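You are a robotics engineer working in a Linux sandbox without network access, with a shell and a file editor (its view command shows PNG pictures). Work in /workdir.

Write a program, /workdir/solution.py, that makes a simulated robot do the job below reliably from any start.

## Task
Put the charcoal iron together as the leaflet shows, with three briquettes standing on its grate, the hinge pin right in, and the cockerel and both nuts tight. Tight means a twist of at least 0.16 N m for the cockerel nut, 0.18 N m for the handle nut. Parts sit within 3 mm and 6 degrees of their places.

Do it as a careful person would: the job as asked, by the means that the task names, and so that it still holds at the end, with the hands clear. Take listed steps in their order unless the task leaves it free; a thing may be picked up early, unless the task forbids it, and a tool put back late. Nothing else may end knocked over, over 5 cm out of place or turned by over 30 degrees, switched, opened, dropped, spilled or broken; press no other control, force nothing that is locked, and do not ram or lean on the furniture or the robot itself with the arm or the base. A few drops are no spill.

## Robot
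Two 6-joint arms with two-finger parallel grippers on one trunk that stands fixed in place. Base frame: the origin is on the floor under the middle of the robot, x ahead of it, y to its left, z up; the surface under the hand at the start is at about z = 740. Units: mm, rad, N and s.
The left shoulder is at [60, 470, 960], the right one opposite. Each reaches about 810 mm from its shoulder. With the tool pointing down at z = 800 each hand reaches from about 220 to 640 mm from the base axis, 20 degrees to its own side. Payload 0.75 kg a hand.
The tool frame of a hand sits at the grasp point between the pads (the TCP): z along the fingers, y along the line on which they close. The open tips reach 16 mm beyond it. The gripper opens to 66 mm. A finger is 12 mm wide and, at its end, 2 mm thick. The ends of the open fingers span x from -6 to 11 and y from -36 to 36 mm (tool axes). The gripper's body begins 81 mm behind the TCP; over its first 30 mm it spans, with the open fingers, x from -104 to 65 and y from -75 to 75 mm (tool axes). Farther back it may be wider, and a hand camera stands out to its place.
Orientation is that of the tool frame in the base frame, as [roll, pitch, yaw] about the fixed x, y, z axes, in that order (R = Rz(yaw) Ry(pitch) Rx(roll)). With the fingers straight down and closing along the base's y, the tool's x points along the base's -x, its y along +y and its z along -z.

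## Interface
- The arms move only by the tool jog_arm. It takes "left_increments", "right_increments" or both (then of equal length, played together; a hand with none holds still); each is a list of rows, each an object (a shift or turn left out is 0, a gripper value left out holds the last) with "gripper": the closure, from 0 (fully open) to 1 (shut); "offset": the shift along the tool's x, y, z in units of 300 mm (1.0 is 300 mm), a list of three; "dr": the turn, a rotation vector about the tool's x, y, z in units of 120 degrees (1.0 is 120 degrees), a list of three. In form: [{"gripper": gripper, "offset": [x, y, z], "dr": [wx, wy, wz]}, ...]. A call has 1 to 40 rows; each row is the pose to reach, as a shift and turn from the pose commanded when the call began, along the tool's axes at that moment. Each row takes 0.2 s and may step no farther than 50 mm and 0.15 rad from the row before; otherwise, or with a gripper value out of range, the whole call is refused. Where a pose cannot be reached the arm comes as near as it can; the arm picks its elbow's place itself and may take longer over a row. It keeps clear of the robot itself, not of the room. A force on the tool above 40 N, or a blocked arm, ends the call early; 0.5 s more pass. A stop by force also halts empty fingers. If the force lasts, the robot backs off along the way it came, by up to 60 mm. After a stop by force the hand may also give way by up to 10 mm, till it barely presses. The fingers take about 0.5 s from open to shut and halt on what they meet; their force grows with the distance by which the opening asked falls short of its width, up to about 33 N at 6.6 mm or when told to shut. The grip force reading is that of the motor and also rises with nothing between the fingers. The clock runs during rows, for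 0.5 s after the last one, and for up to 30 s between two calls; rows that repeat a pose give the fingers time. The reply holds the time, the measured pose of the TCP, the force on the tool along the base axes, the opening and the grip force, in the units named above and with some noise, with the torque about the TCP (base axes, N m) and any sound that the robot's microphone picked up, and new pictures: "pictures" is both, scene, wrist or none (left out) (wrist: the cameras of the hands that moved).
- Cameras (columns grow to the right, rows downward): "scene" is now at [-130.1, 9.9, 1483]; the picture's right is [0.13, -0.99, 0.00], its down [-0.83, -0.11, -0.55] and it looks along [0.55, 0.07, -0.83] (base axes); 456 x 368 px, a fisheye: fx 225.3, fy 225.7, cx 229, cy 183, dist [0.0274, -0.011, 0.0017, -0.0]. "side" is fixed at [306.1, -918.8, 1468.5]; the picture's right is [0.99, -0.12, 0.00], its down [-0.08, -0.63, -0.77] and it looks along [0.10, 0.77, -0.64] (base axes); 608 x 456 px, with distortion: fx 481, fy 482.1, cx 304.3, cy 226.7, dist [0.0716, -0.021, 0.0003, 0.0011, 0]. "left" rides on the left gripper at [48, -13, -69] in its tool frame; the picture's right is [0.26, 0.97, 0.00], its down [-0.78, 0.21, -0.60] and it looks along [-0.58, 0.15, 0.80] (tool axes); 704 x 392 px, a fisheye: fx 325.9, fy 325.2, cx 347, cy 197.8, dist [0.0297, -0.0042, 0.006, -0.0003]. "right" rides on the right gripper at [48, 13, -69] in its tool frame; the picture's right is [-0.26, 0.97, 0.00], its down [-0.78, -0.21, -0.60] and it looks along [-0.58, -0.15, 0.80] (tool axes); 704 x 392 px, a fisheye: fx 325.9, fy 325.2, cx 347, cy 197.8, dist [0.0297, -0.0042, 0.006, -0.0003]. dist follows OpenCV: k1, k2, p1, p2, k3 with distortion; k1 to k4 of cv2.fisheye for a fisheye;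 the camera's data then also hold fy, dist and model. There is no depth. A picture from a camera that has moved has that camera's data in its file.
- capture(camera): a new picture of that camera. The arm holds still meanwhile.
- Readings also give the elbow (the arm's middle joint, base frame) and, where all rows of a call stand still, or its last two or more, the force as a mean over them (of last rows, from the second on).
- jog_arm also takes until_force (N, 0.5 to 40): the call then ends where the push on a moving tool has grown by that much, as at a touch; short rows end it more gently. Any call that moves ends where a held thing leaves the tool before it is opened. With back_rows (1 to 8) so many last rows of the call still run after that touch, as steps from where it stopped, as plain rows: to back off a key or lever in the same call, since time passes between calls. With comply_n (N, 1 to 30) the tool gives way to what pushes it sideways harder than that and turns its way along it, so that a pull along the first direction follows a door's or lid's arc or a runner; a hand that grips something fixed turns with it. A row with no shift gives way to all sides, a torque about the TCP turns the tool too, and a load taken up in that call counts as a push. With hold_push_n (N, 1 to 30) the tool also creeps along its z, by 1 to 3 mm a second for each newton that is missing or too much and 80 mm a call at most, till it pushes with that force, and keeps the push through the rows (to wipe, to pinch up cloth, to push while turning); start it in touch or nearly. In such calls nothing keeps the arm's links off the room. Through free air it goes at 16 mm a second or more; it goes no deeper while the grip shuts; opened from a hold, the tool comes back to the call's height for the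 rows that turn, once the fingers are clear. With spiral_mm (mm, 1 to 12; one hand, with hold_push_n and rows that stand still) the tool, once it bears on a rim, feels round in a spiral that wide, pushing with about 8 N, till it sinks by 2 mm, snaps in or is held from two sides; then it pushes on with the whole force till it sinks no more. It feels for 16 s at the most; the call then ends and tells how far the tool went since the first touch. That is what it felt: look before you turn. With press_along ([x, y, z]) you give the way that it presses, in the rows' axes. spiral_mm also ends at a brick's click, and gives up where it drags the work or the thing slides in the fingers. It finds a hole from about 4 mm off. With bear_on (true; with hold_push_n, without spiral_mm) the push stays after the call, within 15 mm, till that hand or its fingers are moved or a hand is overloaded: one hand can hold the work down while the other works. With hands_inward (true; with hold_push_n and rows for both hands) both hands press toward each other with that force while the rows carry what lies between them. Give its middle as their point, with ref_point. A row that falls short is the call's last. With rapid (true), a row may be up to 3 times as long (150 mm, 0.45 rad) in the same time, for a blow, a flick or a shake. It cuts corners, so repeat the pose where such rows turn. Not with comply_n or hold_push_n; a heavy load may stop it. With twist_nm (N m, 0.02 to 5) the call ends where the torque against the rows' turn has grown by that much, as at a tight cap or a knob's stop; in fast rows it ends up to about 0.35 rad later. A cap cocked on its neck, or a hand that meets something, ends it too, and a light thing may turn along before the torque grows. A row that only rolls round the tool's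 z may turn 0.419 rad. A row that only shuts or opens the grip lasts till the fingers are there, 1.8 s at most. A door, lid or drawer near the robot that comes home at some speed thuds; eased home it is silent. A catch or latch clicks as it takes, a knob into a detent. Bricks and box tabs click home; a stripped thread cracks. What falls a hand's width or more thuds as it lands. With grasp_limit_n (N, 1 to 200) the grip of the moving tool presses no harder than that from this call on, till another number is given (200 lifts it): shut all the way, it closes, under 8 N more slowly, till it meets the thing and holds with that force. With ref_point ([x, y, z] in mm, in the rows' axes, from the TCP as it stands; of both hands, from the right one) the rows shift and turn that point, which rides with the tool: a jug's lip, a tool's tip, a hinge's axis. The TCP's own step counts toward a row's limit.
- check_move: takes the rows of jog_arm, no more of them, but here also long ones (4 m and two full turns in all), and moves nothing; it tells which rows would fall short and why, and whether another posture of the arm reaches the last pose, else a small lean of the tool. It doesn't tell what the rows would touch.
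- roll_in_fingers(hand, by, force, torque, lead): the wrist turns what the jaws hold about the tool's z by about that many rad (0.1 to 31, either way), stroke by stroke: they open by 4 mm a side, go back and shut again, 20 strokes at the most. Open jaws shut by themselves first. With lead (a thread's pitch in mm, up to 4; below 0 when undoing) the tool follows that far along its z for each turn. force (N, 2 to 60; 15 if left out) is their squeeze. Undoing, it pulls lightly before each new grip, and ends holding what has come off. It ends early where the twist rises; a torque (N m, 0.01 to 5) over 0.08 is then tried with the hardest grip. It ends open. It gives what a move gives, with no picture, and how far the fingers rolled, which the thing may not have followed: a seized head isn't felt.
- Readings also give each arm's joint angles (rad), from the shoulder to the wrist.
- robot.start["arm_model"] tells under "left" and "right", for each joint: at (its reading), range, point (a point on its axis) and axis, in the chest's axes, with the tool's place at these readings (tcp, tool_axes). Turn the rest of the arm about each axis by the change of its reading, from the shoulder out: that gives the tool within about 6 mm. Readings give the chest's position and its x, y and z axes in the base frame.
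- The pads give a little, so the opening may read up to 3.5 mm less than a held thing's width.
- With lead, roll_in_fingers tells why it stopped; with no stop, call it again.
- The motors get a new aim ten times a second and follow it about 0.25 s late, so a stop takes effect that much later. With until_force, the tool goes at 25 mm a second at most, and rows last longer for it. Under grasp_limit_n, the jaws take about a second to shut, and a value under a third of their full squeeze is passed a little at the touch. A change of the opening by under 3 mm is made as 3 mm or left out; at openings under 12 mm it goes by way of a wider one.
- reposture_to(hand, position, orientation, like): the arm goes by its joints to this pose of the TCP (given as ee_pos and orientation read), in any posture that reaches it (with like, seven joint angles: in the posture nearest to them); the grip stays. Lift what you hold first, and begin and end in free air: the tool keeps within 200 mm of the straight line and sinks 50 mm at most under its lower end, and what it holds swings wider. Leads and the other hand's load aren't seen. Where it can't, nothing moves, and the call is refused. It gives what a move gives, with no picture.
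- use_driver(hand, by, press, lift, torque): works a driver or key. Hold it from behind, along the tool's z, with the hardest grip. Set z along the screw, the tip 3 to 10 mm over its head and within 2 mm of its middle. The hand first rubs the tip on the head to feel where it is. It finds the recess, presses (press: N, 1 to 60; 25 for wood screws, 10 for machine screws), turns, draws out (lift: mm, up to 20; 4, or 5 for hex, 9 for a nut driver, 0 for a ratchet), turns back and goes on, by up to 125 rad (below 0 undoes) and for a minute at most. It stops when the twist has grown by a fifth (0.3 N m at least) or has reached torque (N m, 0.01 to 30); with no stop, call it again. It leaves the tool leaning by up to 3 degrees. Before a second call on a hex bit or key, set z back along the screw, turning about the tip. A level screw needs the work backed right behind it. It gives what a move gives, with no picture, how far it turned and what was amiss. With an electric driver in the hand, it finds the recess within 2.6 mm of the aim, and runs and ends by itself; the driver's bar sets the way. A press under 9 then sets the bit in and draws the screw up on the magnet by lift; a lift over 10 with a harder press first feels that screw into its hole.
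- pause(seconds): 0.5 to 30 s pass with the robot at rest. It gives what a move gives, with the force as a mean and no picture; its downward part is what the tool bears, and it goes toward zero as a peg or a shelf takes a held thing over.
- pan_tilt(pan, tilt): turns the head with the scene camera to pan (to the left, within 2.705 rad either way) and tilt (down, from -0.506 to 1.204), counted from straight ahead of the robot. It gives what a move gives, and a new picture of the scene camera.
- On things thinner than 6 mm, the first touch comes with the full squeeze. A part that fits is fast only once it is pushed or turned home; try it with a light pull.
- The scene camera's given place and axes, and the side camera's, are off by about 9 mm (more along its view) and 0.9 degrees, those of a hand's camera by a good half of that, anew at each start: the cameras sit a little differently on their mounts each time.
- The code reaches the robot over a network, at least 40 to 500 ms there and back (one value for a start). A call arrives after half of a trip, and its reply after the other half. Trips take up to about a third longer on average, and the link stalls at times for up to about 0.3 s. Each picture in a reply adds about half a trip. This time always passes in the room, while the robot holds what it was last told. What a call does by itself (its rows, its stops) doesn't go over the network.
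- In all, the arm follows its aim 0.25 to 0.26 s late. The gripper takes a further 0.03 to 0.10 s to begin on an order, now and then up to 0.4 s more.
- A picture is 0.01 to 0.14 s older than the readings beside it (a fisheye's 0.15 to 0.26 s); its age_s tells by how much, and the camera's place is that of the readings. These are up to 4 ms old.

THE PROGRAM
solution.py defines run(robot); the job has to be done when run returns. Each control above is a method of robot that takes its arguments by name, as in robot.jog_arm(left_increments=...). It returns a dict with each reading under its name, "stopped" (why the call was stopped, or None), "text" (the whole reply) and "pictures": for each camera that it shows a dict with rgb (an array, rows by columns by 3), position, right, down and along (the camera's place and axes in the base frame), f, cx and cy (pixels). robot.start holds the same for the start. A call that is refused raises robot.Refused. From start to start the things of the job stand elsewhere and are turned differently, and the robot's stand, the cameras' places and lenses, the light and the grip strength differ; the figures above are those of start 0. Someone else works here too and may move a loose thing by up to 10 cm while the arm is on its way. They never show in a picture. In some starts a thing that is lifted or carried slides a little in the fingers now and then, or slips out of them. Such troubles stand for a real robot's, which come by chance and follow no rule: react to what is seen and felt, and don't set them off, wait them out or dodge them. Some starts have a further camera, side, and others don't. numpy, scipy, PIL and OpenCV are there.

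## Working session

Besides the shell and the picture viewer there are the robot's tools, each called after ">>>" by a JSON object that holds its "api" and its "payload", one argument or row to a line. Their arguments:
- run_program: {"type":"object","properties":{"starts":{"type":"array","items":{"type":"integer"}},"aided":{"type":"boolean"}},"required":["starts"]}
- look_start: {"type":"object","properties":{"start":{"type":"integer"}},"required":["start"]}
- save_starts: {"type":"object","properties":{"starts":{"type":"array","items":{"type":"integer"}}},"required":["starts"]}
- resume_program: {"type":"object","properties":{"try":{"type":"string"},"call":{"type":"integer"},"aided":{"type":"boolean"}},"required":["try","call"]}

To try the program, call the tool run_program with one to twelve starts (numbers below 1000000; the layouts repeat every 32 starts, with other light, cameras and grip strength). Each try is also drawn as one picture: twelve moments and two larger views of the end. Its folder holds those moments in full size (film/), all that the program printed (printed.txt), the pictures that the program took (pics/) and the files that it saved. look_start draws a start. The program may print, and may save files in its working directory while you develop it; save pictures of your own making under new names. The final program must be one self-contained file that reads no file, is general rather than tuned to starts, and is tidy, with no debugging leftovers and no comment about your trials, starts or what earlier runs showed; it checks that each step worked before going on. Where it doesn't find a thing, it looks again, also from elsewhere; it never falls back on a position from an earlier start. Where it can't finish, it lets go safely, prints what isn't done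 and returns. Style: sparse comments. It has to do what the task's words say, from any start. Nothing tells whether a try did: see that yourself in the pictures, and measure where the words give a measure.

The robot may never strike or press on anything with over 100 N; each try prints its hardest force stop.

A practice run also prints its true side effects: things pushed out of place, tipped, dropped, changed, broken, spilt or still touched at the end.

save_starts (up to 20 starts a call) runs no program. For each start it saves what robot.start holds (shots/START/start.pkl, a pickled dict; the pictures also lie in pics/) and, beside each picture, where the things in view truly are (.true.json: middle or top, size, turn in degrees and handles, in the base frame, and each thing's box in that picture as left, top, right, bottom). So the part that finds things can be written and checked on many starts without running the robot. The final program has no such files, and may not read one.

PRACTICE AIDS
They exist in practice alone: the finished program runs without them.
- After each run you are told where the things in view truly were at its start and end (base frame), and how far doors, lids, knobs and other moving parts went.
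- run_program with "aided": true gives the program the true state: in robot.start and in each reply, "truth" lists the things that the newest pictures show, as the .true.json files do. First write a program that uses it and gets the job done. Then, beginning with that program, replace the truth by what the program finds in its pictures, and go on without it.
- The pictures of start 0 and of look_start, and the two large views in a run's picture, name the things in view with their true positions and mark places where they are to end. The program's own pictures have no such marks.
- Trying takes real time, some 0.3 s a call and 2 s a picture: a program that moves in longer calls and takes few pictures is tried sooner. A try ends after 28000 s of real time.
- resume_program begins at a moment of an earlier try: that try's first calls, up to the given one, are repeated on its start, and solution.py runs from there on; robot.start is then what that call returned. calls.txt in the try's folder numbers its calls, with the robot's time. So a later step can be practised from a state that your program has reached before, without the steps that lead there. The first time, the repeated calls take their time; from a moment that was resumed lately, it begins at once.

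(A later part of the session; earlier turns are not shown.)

```bash
cd /workdir; cat src/a_geom.py src/b_shape.py src/c_parts.py
```

```text
"""Assembles the charcoal iron with two arms, guided by the cameras on the hands.

The parts' edges are fitted in the pictures, and one Kalman filter follows the parts' poses together with
the errors of the arms' joints and camera mounts. Lengths are in mm, poses are 4 x 4 matrices.
"""
import copy
from collections import Counter
from contextlib import suppress
from functools import lru_cache
from itertools import islice, product
from types import SimpleNamespace

import cv2
import numpy as np
from scipy.ndimage import minimum_filter, uniform_filter
from scipy.spatial import ConvexHull
from scipy.spatial.transform import Rotation

DEG = np.pi / 180
X, Y, Z = np.eye(3)
TABLE = 740.0
norm = np.linalg.norm


class Trouble(Exception):
    """A step did not work."""


class Missing(Trouble):
    """A thing is nowhere to be seen."""


# Geometry

def unit(v):
    return v / (norm(v, axis=-1, keepdims=True) + 1e-12)


def frame(p=(0, 0, 0), R=None):
    T = np.zeros(np.shape(p)[:-1] + (4, 4)) + np.eye(4)
    T[..., :3, 3] = p
    if R is not None:
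        T[..., :3, :3] = R
    return T


def shift(x=0.0, y=0.0, z=0.0):
    return frame(np.stack(np.broadcast_arrays(x, y, z), -1))


def skew(v):
    return np.array([[0, -v[2], v[1]], [v[2], 0, -v[0]], [-v[1], v[0], 0]])


def turn(axis, degrees):
    a = np.asarray(degrees)[..., None, None] * DEG
    K = skew(axis)
    return frame(np.zeros(a.shape[:-2] + (3,)), np.eye(3) + np.sin(a) * K + (1 - np.cos(a)) * (K @ K))


def twist(v):
    return frame(v[..., :3], Rotation.from_rotvec(v[..., 3:]).as_matrix())


def untwist(T):
    return np.concatenate([T[..., :3, 3], Rotation.from_matrix(T[..., :3, :3]).as_rotvec()], -1)


def inv(T):
    R = np.swapaxes(T[..., :3, :3], -1, -2)
    return frame(-(R @ T[..., :3, 3:])[..., 0], R)


def carry(T, P):
    P = np.asarray(P)
    return P @ np.swapaxes(T[..., :3, :3], -1, -2) + (T[..., None, :3, 3] if P.ndim > 1 else T[..., :3, 3])


def adjoint(T):
    R = T[:3, :3]
    return np.block([[R, skew(T[:3, 3]) @ R], [np.zeros((3, 3)), R]])


def heading(v):
    return np.arctan2(v[..., 1], v[..., 0]) / DEG


def wrap(degrees):
    return (degrees + 180) % 360 - 180


def angle(a, b):
    return np.arccos(np.clip((unit(a) * unit(b)).sum(-1), -1, 1)) / DEG


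def blend(A, B, t):
    return A @ twist(untwist(inv(A) @ B) * np.asarray(t)[..., None])


def spread(mm, degrees):
    return np.diag(np.r_[np.broadcast_to(mm, 3), np.broadcast_to(degrees, 3) * DEG] ** 2)


def mesh(*ranges):
    return [a.ravel() for a in np.meshgrid(*ranges, indexing="ij")]


# Shapes

class Piece:
    """A stack of outlines (counter-clockwise about the stacking direction) joined by facets."""

    def __init__(self, rings, tone, solid=True, drawn=True):
        r = np.array(rings, float)
        nxt = np.roll(r, -1, 1)
        side = unit(np.cross(nxt[1:] - r[:-1], r[1:] - nxt[:-1]))
        cap = unit(np.cross(r - r[:, :1], nxt - r[:, :1]).sum(1))
        faces = np.concatenate([np.broadcast_to(-cap[0], side[:1].shape), side,
                                np.broadcast_to(cap[-1], side[:1].shape)])
        around = np.stack([r, nxt, faces[:-1], faces[1:]], 2).reshape(-1, 4, 3)
        along = np.stack([r[:-1], r[1:], np.roll(side, 1, 1), side], 2).reshape(-1, 4, 3)
        self.edges = np.concatenate([around, along])
        if callable(drawn):
            self.edges = self.edges[drawn(self.edges[:, :2].mean(1))]
        elif not drawn:
            self.edges = self.edges[:0]
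        self.sharp = (self.edges[:, 2] * self.edges[:, 3]).sum(1) < 0.78
        self.points = r.reshape(-1, 3) if solid else None
        self.tone = tone

    def moved(self, T):
        self.edges = np.concatenate([carry(T, self.edges[:, :2]), self.edges[:, 2:] @ T[:3, :3].T], 1)
        if self.points is not None:
            self.points = carry(T, self.points)
        return self


def prism(outline, z0, z1, tone, **options):
    return Piece([[(x, y, z) for x, y in outline] for z in (z0, z1)], tone, **options)


def box(xs, ys, zs, tone, **options):
    (a, b), (c, d) = sorted(xs), sorted(ys)
    return prism([(a, c), (b, c), (b, d), (a, d)], *zs, tone, **options)


def circle(radius, n=20, x=0.0, y=0.0):
    a = np.arange(n) * 2 * np.pi / n
    return np.c_[x + radius * np.cos(a), y + radius * np.sin(a)]


def lathe(profile, tone, n=20, x=0.0, y=0.0, **options):
    return Piece([np.c_[circle(r, n, x, y), np.full(n, z)] for r, z in profile], tone, **options)


def mark(outline, z, tone, closed=True):
    """A line on a face that looks along +z, such as a hole's rim."""
    piece = prism(outline, z - 1, z, tone, solid=False)
    n = len(outline)
    piece.edges = piece.edges[n:2 * n - (not closed)]
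    piece.edges[:, 2] = Z
    piece.sharp = np.ones(len(piece.edges), bool)
    return piece


class Shape:
    def __init__(self, pieces):
        self.pieces = pieces
        self.edges = np.concatenate([p.edges for p in pieces])
        self.sharp = np.concatenate([p.sharp for p in pieces])
        self.tone = np.concatenate([np.full(len(p.edges), p.tone) for p in pieces])
        self.holes = [p.edges for p in pieces if p.points is None and (p.edges[:, 2] == p.edges[0, 2]).all()]
        self.hulls = [ConvexHull(p.points) for p in pieces if p.points is not None]
        planes = [np.unique(h.equations.round(4), axis=0) for h in self.hulls]
        self.planes = np.concatenate(planes).astype(np.float32)
        self.first = np.cumsum([0] + [len(p) for p in planes[:-1]])
        self.corners = np.concatenate([h.points[h.vertices] for h in self.hulls])
        self.centre = (self.corners.min(0) + self.corners.max(0)) / 2
        self.half = np.ptp(self.corners, axis=0) / 2
        self.radius = norm(self.corners - self.centre, axis=1).max()

    @lru_cache(None)
    def skin(self, pitch):
        """Points all over the surface, about pitch apart."""
        points = [self.corners]
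        for hull in self.hulls:
            for a, b, c in hull.points[hull.simplices]:
                n = int(1.5 * max(norm(b - a), norm(c - b), norm(a - c)) / pitch) + 1
                i, j = np.tril_indices(n + 1)
                points.append(a + np.outer(i / n, b - a) + np.outer(j / n, c - b))
        points = np.concatenate(points)
        points = points[self.depth(points) > -0.5]
        points = points[np.argsort(-norm(points - self.centre, axis=1))]
        return points[np.unique(np.round(points / pitch), axis=0, return_index=True)[1]]

    def depth(self, P):
        """Roughly the distance of points from the shape, negative inside."""
        d = np.float32(P) @ self.planes[:, :3].T + self.planes[:, 3]
        return np.maximum.reduceat(d, self.first, axis=1).min(1)

    def distance(self, P, within=24):
        """The least distance of each set of points from the shape, a lower bound where it is large."""
        d = (abs(P - self.centre) - self.half).max(-1)
        near = d < within
        if near.any():
            d[near] = np.maximum(d[near], self.depth(P[near]))
        return d.min(-1)

    def hides(self, eye, P, grow=-0.25, reach=1.0):
        """Whether the shape lies between the eye and each point."""
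        ray = P - eye
        t = np.clip(ray @ (self.centre - eye) / (ray * ray).sum(1), 0, reach)
        near = norm(eye + ray * t[:, None] - self.centre, axis=1) < self.radius + max(grow, 0)
        out = np.zeros(len(P), bool)
        if near.any():
            rate = np.float32(ray[near]) @ self.planes[:, :3].T
            rate[rate == 0] = 1e-9
            t = np.float32(grow - self.planes[:, :3] @ eye - self.planes[:, 3]) / rate
            enter = np.maximum.reduceat(np.where(rate < 0, t, 0), self.first, axis=1)
            leave = np.minimum.reduceat(np.where(rate > 0, t, reach), self.first, axis=1)
            out[near] = (np.maximum(enter, 0) < np.minimum(leave, reach)).any(1)
        return out

    def seen_edges(self, eye, pitch):
        """Points on the edges that show from the eye, about pitch (rad) apart."""
        a, b, n1, n2 = self.edges.transpose(1, 0, 2)
        sight = eye - (a + b) / 2
        f1, f2 = (n1 * sight).sum(1) > 0, (n2 * sight).sum(1) > 0
        use = np.flatnonzero((f1 != f2) | (self.sharp & f1))
        seen = norm(np.cross(b - a, unit(sight)), axis=1) / norm(sight, axis=1)
        ends = np.cumsum(seen[use]) / pitch
        at = np.arange(0.5, ends[-1], 1.0) if len(use) else np.zeros(0)
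        k = np.searchsorted(ends, at)
        e = use[k]
        t = 1 - (ends[k] - at) * pitch / seen[e]
        P = a[e] + (b - a)[e] * t[:, None]
        out = unit(np.cross((b - a)[e], P - eye))
        out *= np.where((out * (n1 + n2)[e]).sum(1) < 0, -1, 1)[:, None]
        keep = ~self.hides(eye, P)
        beyond = P + out * norm(P - eye, axis=1)[:, None] * 0.005
        rim = (f1 != f2)[e] & ~self.hides(eye, beyond, 0, 9)
        return SimpleNamespace(P=P[keep], out=out[keep], rim=rim[keep], tone=self.tone[e][keep])


# The parts. The iron's frame has its origin under the rear wall, x toward the nose and z up.

IRON, STEEL, BRASS, RED, WOOD, BARE, BORE = range(7)
STATIONS = np.array([0, 24.8, 63.7, 104.2, 134.7, 164.7, 195.3, 220])
WIDTHS = np.array([43.8, 49.8, 53.7, 52.8, 47.7, 36.7, 19.3, 1.3])
SOLE, FLOOR, RIM, WALL, DECK, LID = 7.8, 11.8, 78.2, 4.0, 166.7, 2.8
BAYS = np.array([29.7, 77.6, 125.4])
HINGE_X, HINGE_Z, LUG = -12.9, 86.5, 41.7
FRONT_STUD, FRONT_TOP = 189.0, 92.4
STUDS, STUD_TOP = (30.0, 140.0), 102.3
SHORT, LONG = 20.0, 38.0
BIRD = np.array([
    (3.2, 14.8), (4.4, 20.4), (16.2, 29.6), (14.6, 37.2), (18.9, 36.2), (14.9, 44.9), (19.6, 43.0), (17.2, 49.0),
    (11.1, 51.2), (5.6, 45.5), (3.6, 36.7), (-1.4, 33.6), (-7.0, 37.5), (-9.1, 44.1), (-10.0, 52.9), (-15.2, 53.8),
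    (-19.1, 51.8), (-18.4, 48.0), (-22.4, 45.6), (-17.7, 44.1), (-17.6, 40.9), (-15.7, 39.1), (-15.8, 30.5),
    (-12.3, 23.3), (-5.7, 18.9), (-4.7, 13.9)])
BOTH = (-1, 1)


def half_width(x):
    return np.interp(x, STATIONS, WIDTHS)


def mirrored(x, w):
    return np.r_[np.c_[x, -np.array(w)], np.c_[x, w][::-1]]


def wall_piece(a, b, side, z, **options):
    u, v = half_width([a, b])
    outline = np.array([(a, u - WALL), (b, v - WALL), (b, v), (a, u)]) * [1, side]
    return prism(outline[::side], z, RIM, IRON, **options)


def body_shape():
    def top(middle):
        return middle[:, 2] > RIM - 1

    outline = mirrored(STATIONS, WIDTHS)
    nose = np.r_[DECK, STATIONS[6:]]
    pieces = [prism(outline, SOLE, RIM - 5, IRON, solid=False, drawn=lambda middle: middle[:, 2] < RIM - 12),
              prism(outline, 0, SOLE, STEEL, drawn=False),
              prism(mirrored(nose, half_width(nose)), SOLE, RIM, IRON, drawn=top),
              box((0, WALL), (-WIDTHS[0], WIDTHS[0]), (SOLE, RIM), IRON, drawn=top),
              lathe([(2.8, RIM), (2.8, FRONT_TOP)], STEEL, 12, FRONT_STUD),
              box((-7.2, 0), (-17, 17), (9.5, 16.5), IRON),
              mark(circle(11, 16, 34.5), 0, IRON).moved(turn(Y, -90))]
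    notches = 21 + 20.96 * np.arange(7)
    for s in BOTH:
        pieces += [box((-21.6, 0), (s * 34.2, s * LUG), (65, 95), IRON),
                   box((-7.2, 0), (s * 17, s * 26), (9.5, 46.4), IRON)]
        pieces += [mark(circle(3.65, 12, HINGE_X, s * HINGE_Z), y, IRON).moved(turn(X, 90 * s)) for y in (-34.2, LUG)]
        pieces += [wall_piece(a, b, s, SOLE, drawn=False) for a, b in zip(STATIONS, np.r_[STATIONS[1:5], DECK])]
        pieces += [wall_piece(a, b, s, RIM - 5, solid=False, drawn=top)
                   for a, b in zip(np.r_[WALL, notches + 6], np.r_[notches - 6, DECK])]
    return Shape(pieces)


def lid_shape():
    return Shape([prism(mirrored(STATIONS, WIDTHS), 0, LID, IRON),
                  box((-21, 0), (-32.8, 32.8), (0, 15.5), IRON),
                  box((65.8, 107.7), (-8.9, 8.9), (LID, 16.5), IRON, drawn=False),
                  mark(circle(4.4, 12, FRONT_STUD + 0.3), LID, IRON),
                  *(lathe([(2.8, LID), (2.8, STUD_TOP)], STEEL, 12, x) for x in STUDS),
                  *(mark(circle(3.5, 12, -13.1, s * 7.8), 32.8, IRON).moved(turn(X, 90 * s)) for s in BOTH)])


def grate_shape():
    outline = mirrored([0.7, 19.1, 58.4, 99, 129.7, 160], [39, 44.1, 48.2, 47.3, 42.1, 29.6])
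    slots = np.add.outer(BAYS, [-11.9, 0, 11.9]).ravel()
    return Shape([prism(outline, 5.9, 9.5, IRON), prism(outline * [0.9, 0.8] + [8, 0], 0, 5.9, IRON, drawn=False),
                  *(box((x - 1.8, x + 1.8), (-12.6, 12.6), (9.5, top), IRON)
                    for x, top in ((5.2, 15.3), (53.4, 56), (101.7, 56), (149.9, 15.3))),
                  *(box((3.5, 151.5), (s * 22.1, s * 23.8), (9.5, 13.3), IRON) for s in BOTH),
                  *(mark(mirrored([x - 2.6, x + 2.6], [19.3, 19.3]), 9.5, IRON) for x in slots)])


def briquette_shape():
    return Shape([lathe([(19, 0), (19, 44)], IRON, 6), mark(circle(4.5, 12), 44, IRON)])


def shutter_shape():
    return Shape([prism(mirrored([0, 2.6, 46], [18.2, 20.8, 20.8]), 0, 2.6, BRASS),
                  box((34.3, 45.6), (-8.8, 8.8), (2.6, 12.5), BRASS)])


def pin_shape():
    return Shape([lathe([(6, 0), (8, 2), (8, 16)], BRASS), lathe([(2.45, 16), (2.45, 99), (1.2, 104)], STEEL, 12)])


def cockerel_shape():
    lobes = [0, 1, 24, 25], [1, 2, 11, 22, 23, 24], [2, 3, 5, 7, 8, 9, 10, 11], [11, 12, 13, 21, 22], \
        [13, 14, 15, 16, 17, 19, 21]
    bird = [prism(BIRD, -3.5, 3.5, BRASS, solid=False)] + [prism(BIRD[i], -3.5, 3.5, BRASS, drawn=False) for i in lobes]
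    return Shape([*(piece.moved(turn(X, 90)) for piece in bird),
                  lathe([(12.5, 0), (12.5, 4.4), (10.8, 9.5), (6.8, 14.9)], BRASS),
                  mark(circle(4), 0, BRASS).moved(turn(X, 180))])


def sleeve_shape(length):
    return Shape([lathe([(8.1, 0), (8.1, length)], STEEL), mark(circle(3.45), length, STEEL),
                  mark(circle(3.45), 0, STEEL).moved(turn(X, 180))])


def shield_shape():
    a = np.linspace(0, np.pi / 2, 6)
    corner = np.c_[55.7 + 18.3 * np.cos(a), 8.7 + 18.3 * np.sin(a)]
    half = np.r_[corner, corner[::-1] * [-1, 1]]
    return Shape([prism(np.r_[half, -half], 0, 2, BRASS), *(mark(circle(3.6, 12, s * 55), 2, BRASS) for s in BOTH)])


def handle_shape():
    grip = lathe([(11.6 - 2.2 * u * u, 39.5 * u) for u in np.linspace(-1, 1, 7)], RED)
    return Shape([grip.moved(shift(z=11.5) @ turn(Y, 90)),
                  *(box((s * 39.5, s * 72), (-11.5, 11.5), (0, 23), RED) for s in BOTH),
                  *(mark(circle(4.4, 12, s * 55.4), 23, RED) for s in BOTH),
                  *(mark(circle(4.4, 12, s * 55.4), 0, RED).moved(turn(X, 180)) for s in BOTH)])


def nut_shape():
    return Shape([lathe([(7.7, 0), (7.7, 4)], BRASS), lathe([(8.5, 4), (12.95, 6.2), (12.95, 13.4), (11.95, 14.8)], BRASS),
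                  mark(circle(3), 14.8, BRASS), mark(circle(3.6), 0, BRASS).moved(turn(X, 180))])


def board_shape():
    return Shape([box((-80, 80), (-125, 125), (0, 8), WOOD), box((15.5, 73.5), (10.2, 30.2), (8, 23.7), WOOD),
                  box((65.8, 76.6), (-79, -61.2), (8, 16.1), WOOD),
                  *(lathe([(2.7, 8), (2.7, 17.3)], WOOD, 8, -55, y) for y in range(-100, 101, 50))])


def stand_shape():
    return Shape([box((-50, 50), (-35, 35), (0, 6), WOOD), *(box((s * 26, s * 34), (-35, 35), (6, 18), WOOD) for s in BOTH)])


def leaflet_shape():
    side = [(0, 0), (200, 0), (129, 265), (122, 268), (-3, 3)]
    return Shape([prism(side, -207, 207, STEEL, drawn=False).moved(turn(X, 90))])


@lru_cache(None)
def finger_shape(gap):
    side = np.array([(8.4, 16), (19.7, -39.5), (26.8, -46.7), (28.8, -52.9), (28.4, -59.6), (26.8, -65.4),
                     (24, -81), (-26, -81), (-20.6, -39.5), (-1.5, 16)])
    inner = gap / 2 + 0.09 * (16 - side[:, 1])
    outer = gap / 2 + np.where(side[:, 1] > 0, 1.9, 25.3 + 0.32 * (-39.5 - side[:, 1]))
    pieces = []
    for s in BOTH:
        rings = np.array([np.c_[side[:, 0], s * y, side[:, 1]] for y in (inner, outer)])[::s]
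        pieces += [Piece(rings, IRON, solid=False, drawn=lambda middle: middle[:, 2] > -64),
                   Piece(rings[:, [0, 1, 8, 9]], IRON, drawn=False), Piece(rings[:, 1:9], IRON, drawn=False)]
    return Shape(pieces)


@lru_cache(None)
def palm_shape(side):
    bracket = prism([(-106, -150), (-26, -160), (-26, -81), (-50, -81), (-106, -92)], -24, 24, IRON).moved(turn(X, 90))
    return Shape([box((-26, 26), (-76, 76), (-125, -81), IRON), box((-35, 35), (-35, 35), (-215, -125), IRON), bracket,
                  box((36, 64), (0, side * 26), (-92, -60), IRON)])


def hand_shape(gap, side, elbow):
    """A hand with its forearm, which leads to the elbow."""
    wrist = np.array([0, 0, -200.0])
    along = unit(elbow - wrist)
    across = unit(np.cross(along, Y))
    forearm = lathe([(45, -45), (45, 300)], IRON, 8).moved(frame(wrist, np.c_[across, np.cross(along, across), along]))
    return Shape([*finger_shape(gap).pieces, *palm_shape(side).pieces, forearm])


CANOPY = Shape([box((0, 900), (-900, 900), (0, TABLE + 185), IRON)])
PLATFORM = Shape([box((-400, 182), (-640, 640), (TABLE, 835), IRON),
                  *(lathe([(80, 835), (80, 1000)], IRON, 12, 60, s * 470) for s in BOTH)])
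```

```bash
cd /workdir; cat src/d_view.py src/e_arm.py
```

```text
# Pictures

def camera_pose(picture):
    axes = np.array([picture["right"], picture["down"], picture["along"]]).T
    return frame(picture["position"], Rotation.from_matrix(axes).as_matrix())


def soft(x):
    return 1 / (1 + np.exp(-np.clip(x, -30, 30)))


def pick(image, uv):
    """An image's values at any array of pixel positions."""
    flat = np.float32(uv).reshape(-1, 2)
    n = len(flat)
    flat = np.concatenate([flat, np.zeros((-n % 256 + 256, 2), np.float32)]).reshape(-1, 256, 2)
    out = cv2.remap(image, flat, None, cv2.INTER_LINEAR, borderMode=cv2.BORDER_REPLICATE)
    return out.reshape(-1, *image.shape[2:])[:n].reshape(uv.shape[:-1] + image.shape[2:]) / np.float32(255)


def backdrop(image, mask, default):
    """The smooth level of an image where the mask is set, spread over the rest."""
    pair = cv2.resize(np.float32(np.dstack([image * mask, mask])), None, fx=0.125, fy=0.125, interpolation=cv2.INTER_AREA)
    pair = cv2.GaussianBlur(pair, (0, 0), 3) + 0.1 * cv2.GaussianBlur(pair, (0, 0), 10)
    return cv2.resize((pair[..., 0] + 0.002 * default) / (pair[..., 1] + 0.002), image.shape[::-1])


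class View:
    """A fisheye picture, with maps of its edges and of how much each pixel looks like each material."""

    def __init__(self, picture, tint=None):
        self.f = np.array([picture["f"], picture["fy"]])
        self.c = np.array([picture["cx"], picture["cy"]])
        self.k = np.array(picture["dist"])
        self.rgb = picture["rgb"]
        self.size = np.array(self.rgb.shape[1::-1])
        pixels = np.dstack(np.indices(self.rgb.shape[:2])[::-1])
        self.free = np.uint8(255) * (norm((pixels - self.c) / self.f, axis=2) < 1.04)
        self.coarse = self.rays(pixels[1::4, 1::4] + 0.5).reshape(-1, 3)

        rgb = cv2.GaussianBlur(np.float32(self.rgb), (0, 0), 0.85) + 4
        self.slope = [np.int16(cv2.Sobel(rgb, cv2.CV_32F, *d, ksize=1) * 127.5) for d in ((1, 0), (0, 1))]
        light = rgb.mean(2)
        u, v = np.log(rgb[..., 0] / rgb[..., 1]), np.log(rgb[..., 1] / rgb[..., 2])
        if tint is None:
            table = (light > 110) & (u > -0.03) & (u < 0.2) & (v > 0.13) & (v < 0.36)
            tint = (np.median(u[table]), np.median(v[table])) if table.sum() > 500 else (0.1, 0.22)
        self.tint = tint
        u, v = u - tint[0], v - tint[1]
        table = (light > 80) & (abs(u) < 0.06) & (abs(v + 0.02) < 0.08)
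        light = light / (np.median(light[table]) if table.sum() > 500 else 180)
        table &= light > 0.7
        u, v = u - backdrop(u, table, 0), v - backdrop(v, table, 0)
        wood = soft((u - 0.11) / 0.025) * soft((0.2 - v + u) / 0.05) * soft((v - u + 0.16) / 0.04)
        light = light / backdrop(light, table | ((wood > 0.5) & (light > 0.6)), 1)
        lit = soft((light - 0.16) / 0.03)
        brass, red = soft((v - u - 0.2) / 0.05), soft((u - 0.38 - 0.3 * np.maximum(v - 0.3, 0)) / 0.05)
        self.light = np.uint8(255 * np.minimum(light, 1))
        self.like = np.uint8(255 * np.array([
            soft((0.66 - light) / 0.05) * soft((0.17 - v) / 0.04) * soft((0.2 - u) / 0.04) * soft((u + 0.2) / 0.03),
            np.maximum(soft((-0.07 - v) / 0.018), soft((0.72 - light) / 0.04) * (1 - brass) * (1 - red)),
            brass * lit, red * lit, wood * soft((light - 0.33) / 0.05),
            soft((0.08 - abs(u)) / 0.015) * soft((0.09 - abs(v - 0.02)) / 0.015) * soft((light - 0.5) / 0.05),
            soft((0.62 - light / cv2.morphologyEx(light, cv2.MORPH_CLOSE, np.ones((9, 9)))) / 0.06)]))

    def project(self, P):
        r = np.hypot(P[..., 0], P[..., 1]) + 1e-9
        a = np.minimum(np.arctan2(r, P[..., 2]), 1.7)
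        s, k = a * a, self.k
        bent = a * (1 + s * (k[0] + s * (k[1] + s * (k[2] + s * k[3]))))
        return self.c + self.f * P[..., :2] * (bent / r)[..., None]

    def rays(self, uv):
        m = (np.asarray(uv, float) - self.c) / self.f
        bent = norm(m, axis=-1) + 1e-9
        a, k = bent, self.k
        for _ in range(6):
            s = a * a
            a = bent / (1 + s * (k[0] + s * (k[1] + s * (k[2] + s * k[3]))))
        return np.concatenate([m * (np.sin(a) / bent)[..., None], np.cos(a)[..., None]], -1)

    def shows(self, uv, border=4):
        inside = ((uv > border) & (uv < self.size - 1 - border)).all(-1)
        return inside & (pick(self.free, uv) > 0.9)

    def edges_of(self, shape, T, others=(), pitch=4.0):
        """The visible edge points of a shape at T; T and the other things are in the camera's frame."""
        e = shape.seen_edges(inv(T)[:3, 3], pitch / self.f[0])
        Q = carry(T, e.P)
        keep = self.shows(self.project(Q))
        for other, where in others:
            back = inv(where)
            keep[keep] = ~other.hides(back[:3, 3], carry(back, Q[keep]), 0.3, 0.985)
        e.share = np.full(len(keep), (keep & e.rim).sum() / (e.rim.sum() + 1e-9))
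        return SimpleNamespace(**{k: v[keep] for k, v in vars(e).items()})

    def lay(self, e, T):
        """Pixels and outward normals of edge points, and how a shift of a point moves it along that normal."""
        Q = carry(T, e.P)
        uv = self.project(Q)
        J = np.stack([self.project(Q + 0.01 * a) - uv for a in (X, Y, Z)], -1) / 0.01 @ T[:3, :3]
        run = np.einsum("nij,nj->ni", J, np.cross(e.out, unit(Q) @ T[:3, :3]))
        n = unit(run[:, ::-1] * [1, -1])
        n *= np.sign(np.einsum("ni,nij,nj->n", n, J, e.out))[:, None]
        return uv, n, np.einsum("ni,nij->nj", n, J)

    def nearest_edges(self, e, uv, n, reach):
        """For each point, how far along its normal the likeliest edge lies, and how clear that edge is."""
        steps = np.arange(-np.ceil(reach) - 1, np.ceil(reach) + 1.1, 0.5)
        line = uv[:, None] + n[:, None] * steps[:, None]
        band = line[:, :, None] + (n[:, ::-1] * [1, -1])[:, None, None] * np.array([-1.5, 0, 1.5])[:, None]
        gx, gy = (pick(s, band).mean(2) for s in self.slope)
        nx, ny = n[:, 0, None, None], n[:, 1, None, None]
        across = gx * nx + gy * ny
        g, askew = norm(across, axis=2), norm(gx * ny - gy * nx, axis=2)
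        like = np.zeros((2, *g.shape))
        for tone in np.unique(e.tone):
            i = e.tone == tone
            like[:, i] = pick(self.like[tone], np.array([line[i] + n[i, None] * d for d in (-2.5, 2.5)]))
        inner = 0.08 + 0.92 * np.minimum(*like)
        outer = (0.1 + 0.9 * like[0]) * (1 - 0.6 * like[1])
        outer = np.where((e.tone == STEEL)[:, None], np.maximum(outer, 0.45), outer)
        clear = np.where(e.rim[:, None], outer, np.maximum(0.6 * inner, 0.25 * (e.tone == STEEL)[:, None]))
        clear = clear * g * g / (g * g + 8 + 50 * pick(self.light, line) + 3 * askew * askew) * (pick(self.free, line) > 0.9)
        clear[:, 1:-1] *= (g[:, 1:-1] >= g[:, :-2]) & (g[:, 1:-1] > g[:, 2:])
        best = 1 + np.argmax((clear * (g + 1) ** 0.3 * np.exp(-(steps / reach) ** 2))[:, 1:-1], axis=1)
        i = np.arange(len(uv))
        a, b, c = g[i, best - 1], g[i, best], g[i, best + 1]
        return steps[best] + 0.25 * np.clip((a - c) / (a - 2 * b + c - 1e-6), -1, 1), clear[i, best]

    def hollowness(self, shape, T):
        """How much darker than their rims the holes are that a shape at T turns to the camera, less what is due."""
        total = 0.0
        for edges in shape.holes:
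            rim = carry(T, edges[:, 0])
            middle = rim.mean(0)
            uv = self.project(middle + np.multiply.outer([0.55, 1.5], rim - middle))
            within, beyond = pick(self.light, uv) + 0.02
            facing = -unit(middle) @ T[:3, :3] @ edges[0, 2]
            total += max(facing - 0.2, 0) * self.shows(uv).all() * (np.mean(np.clip(1 - within / beyond, -1, 1)) - 0.2)
        return total

    def covered(self, shapes, grow):
        """The pixels that shapes, posed in the camera's frame and grown by some mm, cover."""
        mask = np.zeros(len(self.coarse), bool)
        for shape, T in shapes:
            back = inv(T)
            mask |= shape.hides(back[:3, 3], carry(back, 2000 * self.coarse), grow)
        mask = np.float32(mask).reshape(self.size[1] // 4, -1)
        return cv2.resize(mask, tuple(self.size), interpolation=cv2.INTER_LINEAR) > 0.2

    def fit(self, shape, T, prior, cov, others, reaches, pitch):
        """Slides a shape from T onto the picture's edges; cov is the doubt of the prior, in the shape's frame."""
        stiff = np.linalg.inv(cov)
        for step, reach in enumerate(reaches):
            if step % 2 == 0:
                e = self.edges_of(shape, T, others, pitch)
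                if e.rim.sum() < 4:
                    return SimpleNamespace(T=T, score=0.0, count=0.0, share=0.0, doubt=0.0)
            uv, n, G = self.lay(e, T)
            d, clear = self.nearest_edges(e, uv, n, reach)
            J = np.c_[G, np.cross(e.P, G)]
            off, x = untwist(inv(prior) @ T), np.zeros(6)
            for _ in range(4):
                r = d - J @ x
                w = clear / (1 + (r / (0.45 * reach)) ** 2) ** 2 / (0.5 + 0.35 * reach) ** 2
                info = J.T @ (J * w[:, None])
                x = np.linalg.solve(info + stiff, J.T @ (w * d) - stiff @ off)
            T = T @ twist(x)
        off = untwist(inv(prior) @ T)
        hit = np.minimum(clear * 1.6, 1) * np.exp(-0.5 * (r / 0.9) ** 2)
        weight = np.where(e.rim, 1, 0.3)
        noise = np.linalg.inv(info + 1e-3 * stiff)
        return SimpleNamespace(T=T, score=hit @ weight / weight.sum(), count=weight.sum() * pitch, share=e.share[0],
                               doubt=off @ stiff @ off, error=noise @ (info + stiff) @ off, noise=noise)

    def seek(self, shape, T, cov, others=(), pitch=None):
        """The best fit of a shape that is expected at T, searched for as widely as its covariance asks."""
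        size = shape.radius * self.f[0] / norm(carry(T, shape.centre))
        pitch = pitch or np.clip(size / 18, 2, 6)
        e = self.edges_of(shape, T, others, 2 * pitch)
        if e.rim.sum() < 3:
            return SimpleNamespace(T=T, score=0.0, count=0.0, share=0.0, doubt=0.0)
        G = self.lay(e, T)[2]
        J = np.c_[G, np.cross(e.P, G)]
        reach = 2.5 * np.sqrt(np.percentile((J @ cov * J).sum(1), 80))
        starts = [T]
        if reach > max(6, min(size / 5, 12)):
            starts += [U for _, U in self.scan(shape, T, min(reach, 90), 2)]
        first = np.clip(reach, 3, np.clip(size / 5, 4, 16))
        reaches = np.geomspace(first, 1.6, 4 if first < 5 else 6 if first < 9 else 10)
        fits = [self.fit(shape, U, T, cov, others, reaches, pitch) for U in starts]
        return max(fits, key=lambda f: f.score * f.count / (f.count + size) - 0.004 * f.doubt)

    def scan(self, shape, T, reach, keep):
        """The best places of a shape's outline within reach (pixels) of T, as (score, pose)."""
        size = shape.radius * self.f[0] / norm(carry(T, shape.centre))
        e = shape.seen_edges(inv(T)[:3, 3], np.clip(size / 10, 2.5, 30) / self.f[0])
        if e.rim.sum() < 8:
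            return []
        uv, n, _ = self.lay(e, T)
        gap = np.clip(size / 14, 2, 5)
        steps = np.arange(-(reach // gap), reach // gap + 1) * gap
        moves = np.stack(np.meshgrid(steps, steps), -1)
        score = np.zeros(moves.shape[:2])
        for tone in np.unique(e.tone[e.rim]):
            i = e.rim & (e.tone == tone)
            at = moves[:, :, None] + uv[i]
            within, beyond = (pick(self.like[tone], at + n[i] * d * gap) for d in (-1, 1))
            score += np.where(self.shows(at, 0), within * (1 - 0.75 * beyond), 0.3).sum(2)
        score /= e.rim.sum()
        peaks = np.argwhere(score >= cv2.dilate(score, np.ones((5, 5))))
        peaks = sorted(peaks, key=lambda p: -score[tuple(p)])[:keep]
        middle = uv.mean(0)
        found = []
        for p in peaks:
            a, b = self.rays(middle), self.rays(middle + moves[tuple(p)])
            found.append((score[tuple(p)], turn(unit(np.cross(a, b)), angle(a, b)) @ T))
        return found


# The arms. Their six joints are the waist, shoulder, elbow, forearm roll, wrist pitch and wrist roll.

LOW = np.array([-1.9, -1.815, 0.035, -3.054, 0.15, -3.054])
HIGH = np.array([1.9, 1.2217, 3.1067, 3.054, 2.199, 3.054])
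# With these limits the left elbow stays under the shelf on the wall
STOOPED = np.r_[LOW[0], 0.04, LOW[2:]]
PARKED = np.array([0.1, 0.14, 1.35, 0, 1.95, 0])
UPPER_ARM, CRANK, FOREARM, HAND = np.hypot(300, 59.55), np.arctan2(59.55, 300), 300.0, 199.8
OPEN = 66.0
DOWN = turn(Y, 180)
PAD = shift(3.4, 0, 10)
DRAG = np.array([0.08, 0.2, 0.18, 0.1, 0.13, 0.14]) * DEG


def shoulder(side):
    return np.array([60.0, -470.0 * side, 960.0])


def forward(side, q):
    a = np.moveaxis(np.asarray(q), -1, 0) / DEG
    return (frame(shoulder(side)) @ turn(Z, side * a[0]) @ turn(Y, a[1]) @ shift(59.55, 0, 300) @ turn(Y, a[2] - 90)
            @ shift(FOREARM) @ turn(X, side * a[3]) @ turn(Y, a[4]) @ turn(X, side * a[5]) @ shift(HAND) @ turn(Y, 90))


def span(weight):
    """How far the wrist may go from the shoulder. Farther out, a load makes the joints' friction read as a blow."""
    return UPPER_ARM + FOREARM - 6 - 150 * weight ** 2


def inverse(side, T, weight=0.0):
    """The joints for tool poses, and how far (rad) they are from a limit, negative beyond it."""
    w = T[..., :3, 3] - T[..., :3, 2] * HAND - shoulder(side)
    waist, r = np.arctan2(w[..., 1], w[..., 0]), np.hypot(w[..., 0], w[..., 1])
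    spare = span(weight) - norm(w, axis=-1)
    d = np.clip(norm(w, axis=-1), 30, UPPER_ARM + FOREARM - 3)
    rise = np.arctan2(r, w[..., 2])
    upper = rise - np.arccos((UPPER_ARM ** 2 + d * d - FOREARM ** 2) / (2 * UPPER_ARM * d))
    pitch = np.arctan2(UPPER_ARM * np.cos(upper) - d * np.cos(rise), d * np.sin(rise) - UPPER_ARM * np.sin(upper))
    M = turn(Y, -pitch / DEG) @ turn(Z, -waist / DEG) @ T @ turn(Y, -90)
    q = np.stack([side * waist, upper - CRANK, pitch + np.pi / 2 - upper + CRANK,
                  side * np.arctan2(M[..., 1, 0], -M[..., 2, 0]), np.arccos(np.clip(M[..., 0, 0], -1, 1)),
                  side * np.arctan2(M[..., 0, 1], M[..., 0, 2])], -1)
    return q, np.minimum(np.minimum(q - LOW, HIGH - q).min(-1), spare / 100)


def forearm(side, T):
    """Points along the forearm's axis for tool poses."""
    q = inverse(side, T)[0] / DEG
    elbow = carry(frame(shoulder(side)) @ turn(Z, side * q[:, 0]) @ turn(Y, q[:, 1]), [59.55, 0, 300])
    return np.linspace(carry(T, -HAND * Z), elbow, 20, axis=1)


def drawn_in(side, T, weight):
    """Tool poses, shifted level toward the shoulder as far as it takes to keep the arm well bent."""
    w = T[..., :3, 3] - T[..., :3, 2] * HAND - shoulder(side)
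    excess = norm(w[..., :2], axis=-1) - np.sqrt(np.maximum((span(weight) - 12) ** 2 - w[..., 2] ** 2, 1))
    return frame(-np.maximum(excess, 0)[..., None] * unit(w * [1, 1, 0])) @ T


def attitude(yaw=0.0, lean=0.0, toward=0.0):
    """A tool that points down, turned by yaw and then leant so that its fingers point toward a heading."""
    return turn(Z, toward) @ turn(Y, -np.asarray(lean)) @ turn(Z, np.asarray(yaw) - toward) @ DOWN


def eased(n):
    t = np.arange(1, n + 1) / n
    return t - 0.4 * np.sin(2 * np.pi * t) / (2 * np.pi)


class Arm:
    """One arm. Its joints truly stand at the readings plus the offsets, which the filter finds."""

    def __init__(self, robot, name, slot):
        self.robot, self.name, self.side = robot, name, 1 if name == "right" else -1
        self.slot, self.mount_slot = slice(slot, slot + 6), slice(slot + 6, slot + 12)
        self.low = LOW if name == "right" else STOOPED
        self.offsets, self.sense, self.drag = np.zeros(6), np.zeros(6), DRAG.copy()
        self.doubt = np.diag(np.r_[np.zeros(6), 0.3 * DRAG] ** 2)
        self.held, self.width, self.opening, self.halted = None, 0.0, OPEN, False
        self.unlearn()
        self.take(robot.start)
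        self.lose_step()
        self.read_at_picture = self.read
        self.mount = inv(self.reading) @ camera_pose(robot.start["pictures"][name])

    def take(self, reply):
        def value(key):
            return np.array(reply[f"{self.name}_{key}"])

        self.reply = reply
        self.reading = frame(value("ee_pos"), Rotation.from_euler("xyz", value("orientation")).as_matrix())
        self.read = inverse(self.side, self.reading)[0]
        self.gap, self.force = float(value("finger_gap")), value("wrist_force")
        return reply

    @property
    def joints(self):
        return self.read + self.offsets

    @property
    def pose(self):
        return forward(self.side, self.joints)

    @property
    def elbow(self):
        return np.array(self.reply[self.name + "_elbow"])

    @property
    def weight(self):
        return self.held.kind.weight if self.held else 0.0

    @property
    def emptied(self):
        """Whether the fingers have lost what they held."""
        return bool(self.held) and self.gap < min(self.width - 3, 3)

    @property
    def wrist(self):
        """The roll that the tool was last sent to, in degrees."""
        return self.side * self.goal[5] / DEG

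    @property
    def goal(self):
        """The joints that the arm was last sent to."""
        return self.target + self.offsets

    def jacobian(self, q):
        return untwist(inv(forward(self.side, q)) @ forward(self.side, q + 1e-5 * np.eye(6))).T / 1e-5

    def solve(self, T, weight=0.0):
        q, slack = inverse(self.side, T, weight)
        return q, np.minimum(slack, np.minimum(q - self.offsets - self.low, HIGH - q + self.offsets).min(-1))

    def lags(self, q):
        """How far the soft joints come to rest from their aims: by weight and, either way, by friction."""
        reach = norm((carry(forward(self.side, q), -110 * Z) - shoulder(self.side))[..., :2], axis=-1)
        elbow = UPPER_ARM * np.sin(q[..., 1] + CRANK)
        own = np.stack([reach + 0.8 * elbow, reach - elbow], -1) @ np.eye(6)[1:3] * DEG / 600
        load = np.stack([reach, reach - elbow], -1) @ np.eye(6)[1:3] * self.weight * DEG / 400
        return self.sag + own + load, self.drag + abs(own + 0.3 * load) * [0, 0.5, 0.25, 0, 0, 0]

    def play(self, path, opening=None, rest=0, pictures="none", **options):
        """Runs through a path of joints, aiming past them by their lag, and lets the arm rest for some rows."""
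        aims, place, targets = [self.aim], self.read, np.asarray(path) - self.offsets
        self.sense = np.zeros(6)
        for self.target, sag, drag in zip(targets, *self.lags(targets)):
            moving = abs(self.target - place) > 0.04 * DEG
            self.sense = np.where(moving, np.sign(self.target - place), self.sense)
            place = np.where(moving, self.target, place)
            aim = np.where(self.sense != 0, self.target - sag + self.sense * drag, aims[-1])
            aim = np.clip(aim, LOW - 0.05 * np.eye(6)[4], HIGH)
            move = untwist(inv(forward(self.side, aims[-1])) @ forward(self.side, aim))
            aims += list(np.linspace(aims[-1], aim, int(max(norm(move[:3]) / 46, norm(move[3:]) / 0.112)) + 2)[1:])
        while len(aims) > 1:
            T, self.aim, aims = forward(self.side, aims[:23]), aims[:23][-1], aims[22:]
            last = len(aims) < 2
            self.send(inv(T[0]) @ T[1:], opening, rest * last, pictures=pictures if last else "none", **options)
            if self.halted:
                break

    def send(self, moves, opening=None, rest=0, **options):
        rows = [{"offset": (s[:3] / 300).tolist(), "dr": (s[3:] / (120 * DEG)).tolist()} for s in untwist(moves)]
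        rows += rows[-1:] * rest
        if opening is not None:
            self.opening = opening
            rows = [dict(row, gripper=1 - opening / OPEN) for row in rows]
        self.jog(rows, **options)

    def jog(self, rows, **options):
        reply = self.take(self.robot.jog_arm(**{self.name + "_increments": rows}, **options))
        self.halted = bool(reply["stopped"]) or "out of reach" in reply["text"]
        if self.halted:
            self.lose_step()

    def lose_step(self):
        """A call that ends early leaves the commanded pose known only roughly."""
        self.target, self.aim, self.in_step = self.read, self.read - self.lags(self.read)[0], False

    def regain_step(self):
        if self.in_step:
            return
        self.aim = np.clip(self.read - self.lags(self.read)[0], LOW + 0.02, HIGH - 0.02)
        T = forward(self.side, self.aim)
        self.take(self.robot.reposture_to(
            hand=self.name, position=T[:3, 3].tolist(), like=np.insert(self.aim, 2, 0).tolist(),
            orientation=Rotation.from_matrix(T[:3, :3]).as_euler("xyz").tolist()))
        self.target, self.in_step = self.read, True

    def unlearn(self):
        """The sag changes with the posture and the load."""
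        self.sag = np.zeros(6)
        self.doubt[:6] = self.doubt[:, :6] = 0
        self.doubt[:6, :6] = np.diag((np.array([0.1, 0.3, 0.35, 0.2, 0.3, 0.2]) * DEG) ** 2)

    def between(self, a, b, step, straight=False):
        """Joints on the way from a to b, near enough to one another to be rows."""
        T = forward(self.side, a + np.outer(np.linspace(0, 1, 11), b - a))
        moves = untwist(inv(T[:-1]) @ T[1:])
        t = eased(int(14 * max(norm(moves[:, :3], axis=1).max() / step, norm(moves[:, 3:], axis=1).max() / 0.105)) + 1)
        if straight and abs(b - a).max() < 1:
            return inverse(self.side, blend(T[0], T[-1], t))[0]
        return a + np.outer(t, b - a)

    def glide(self, T, step=12, opening=None, rest=2, **options):
        """Moves the tool in a straight line."""
        start = forward(self.side, self.goal)
        move = untwist(inv(start) @ T)
        n = int(max(norm(move[:3]) / step, norm(move[3:]) / 0.08)) + 1
        self.play(self.solve(blend(start, T, np.arange(1, n + 1) / n))[0], opening, rest, **options)

    def roll(self, degrees, pace=23, rest=2, **options):
        """Turns the last joint alone, by so many degrees a row."""
        n = int(abs(degrees) / pace) + 1
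        change = self.side * degrees * DEG * np.eye(6)[5]
        self.aim, self.target = self.aim + change, self.target + change
        self.send(turn(Z, degrees * np.arange(1, n + 1) / n), rest=rest, **options)

    def miss(self, point=PAD):
        """How far a point of the tool is from where it was sent, in the robot's axes."""
        return (forward(self.side, self.goal) @ point - self.pose @ point)[:3, 3]

    def tune(self):
        """Learns the joints' sag and drag from where the last move, a free one, has ended."""
        moved = self.sense != 0
        J = self.jacobian(self.joints)
        back = np.linalg.inv(J)
        noise = back @ spread(0.3, 0.08) @ back.T + np.eye(6) * (0.04 * DEG) ** 2
        H = np.c_[np.eye(6), -np.diag(self.sense)][moved]
        self.doubt[:6, :6] += 0.3 * noise + np.diag((np.array([0, 0.03, 0.03, 0, 0, 0]) * DEG) ** 2)
        gain = np.linalg.solve(H @ self.doubt @ H.T + noise[moved][:, moved], H @ self.doubt).T
        change = gain @ (self.read - self.target)[moved]
        self.sag, self.drag = self.sag + change[:6], np.maximum(self.drag + change[6:], 0)
        self.doubt -= gain @ H @ self.doubt
        self.sense = np.zeros(6)

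    def grip(self, opening, **options):
        """Moves the fingers alone."""
        self.opening = opening
        self.jog([{"gripper": 1 - opening / OPEN}], **options)
```

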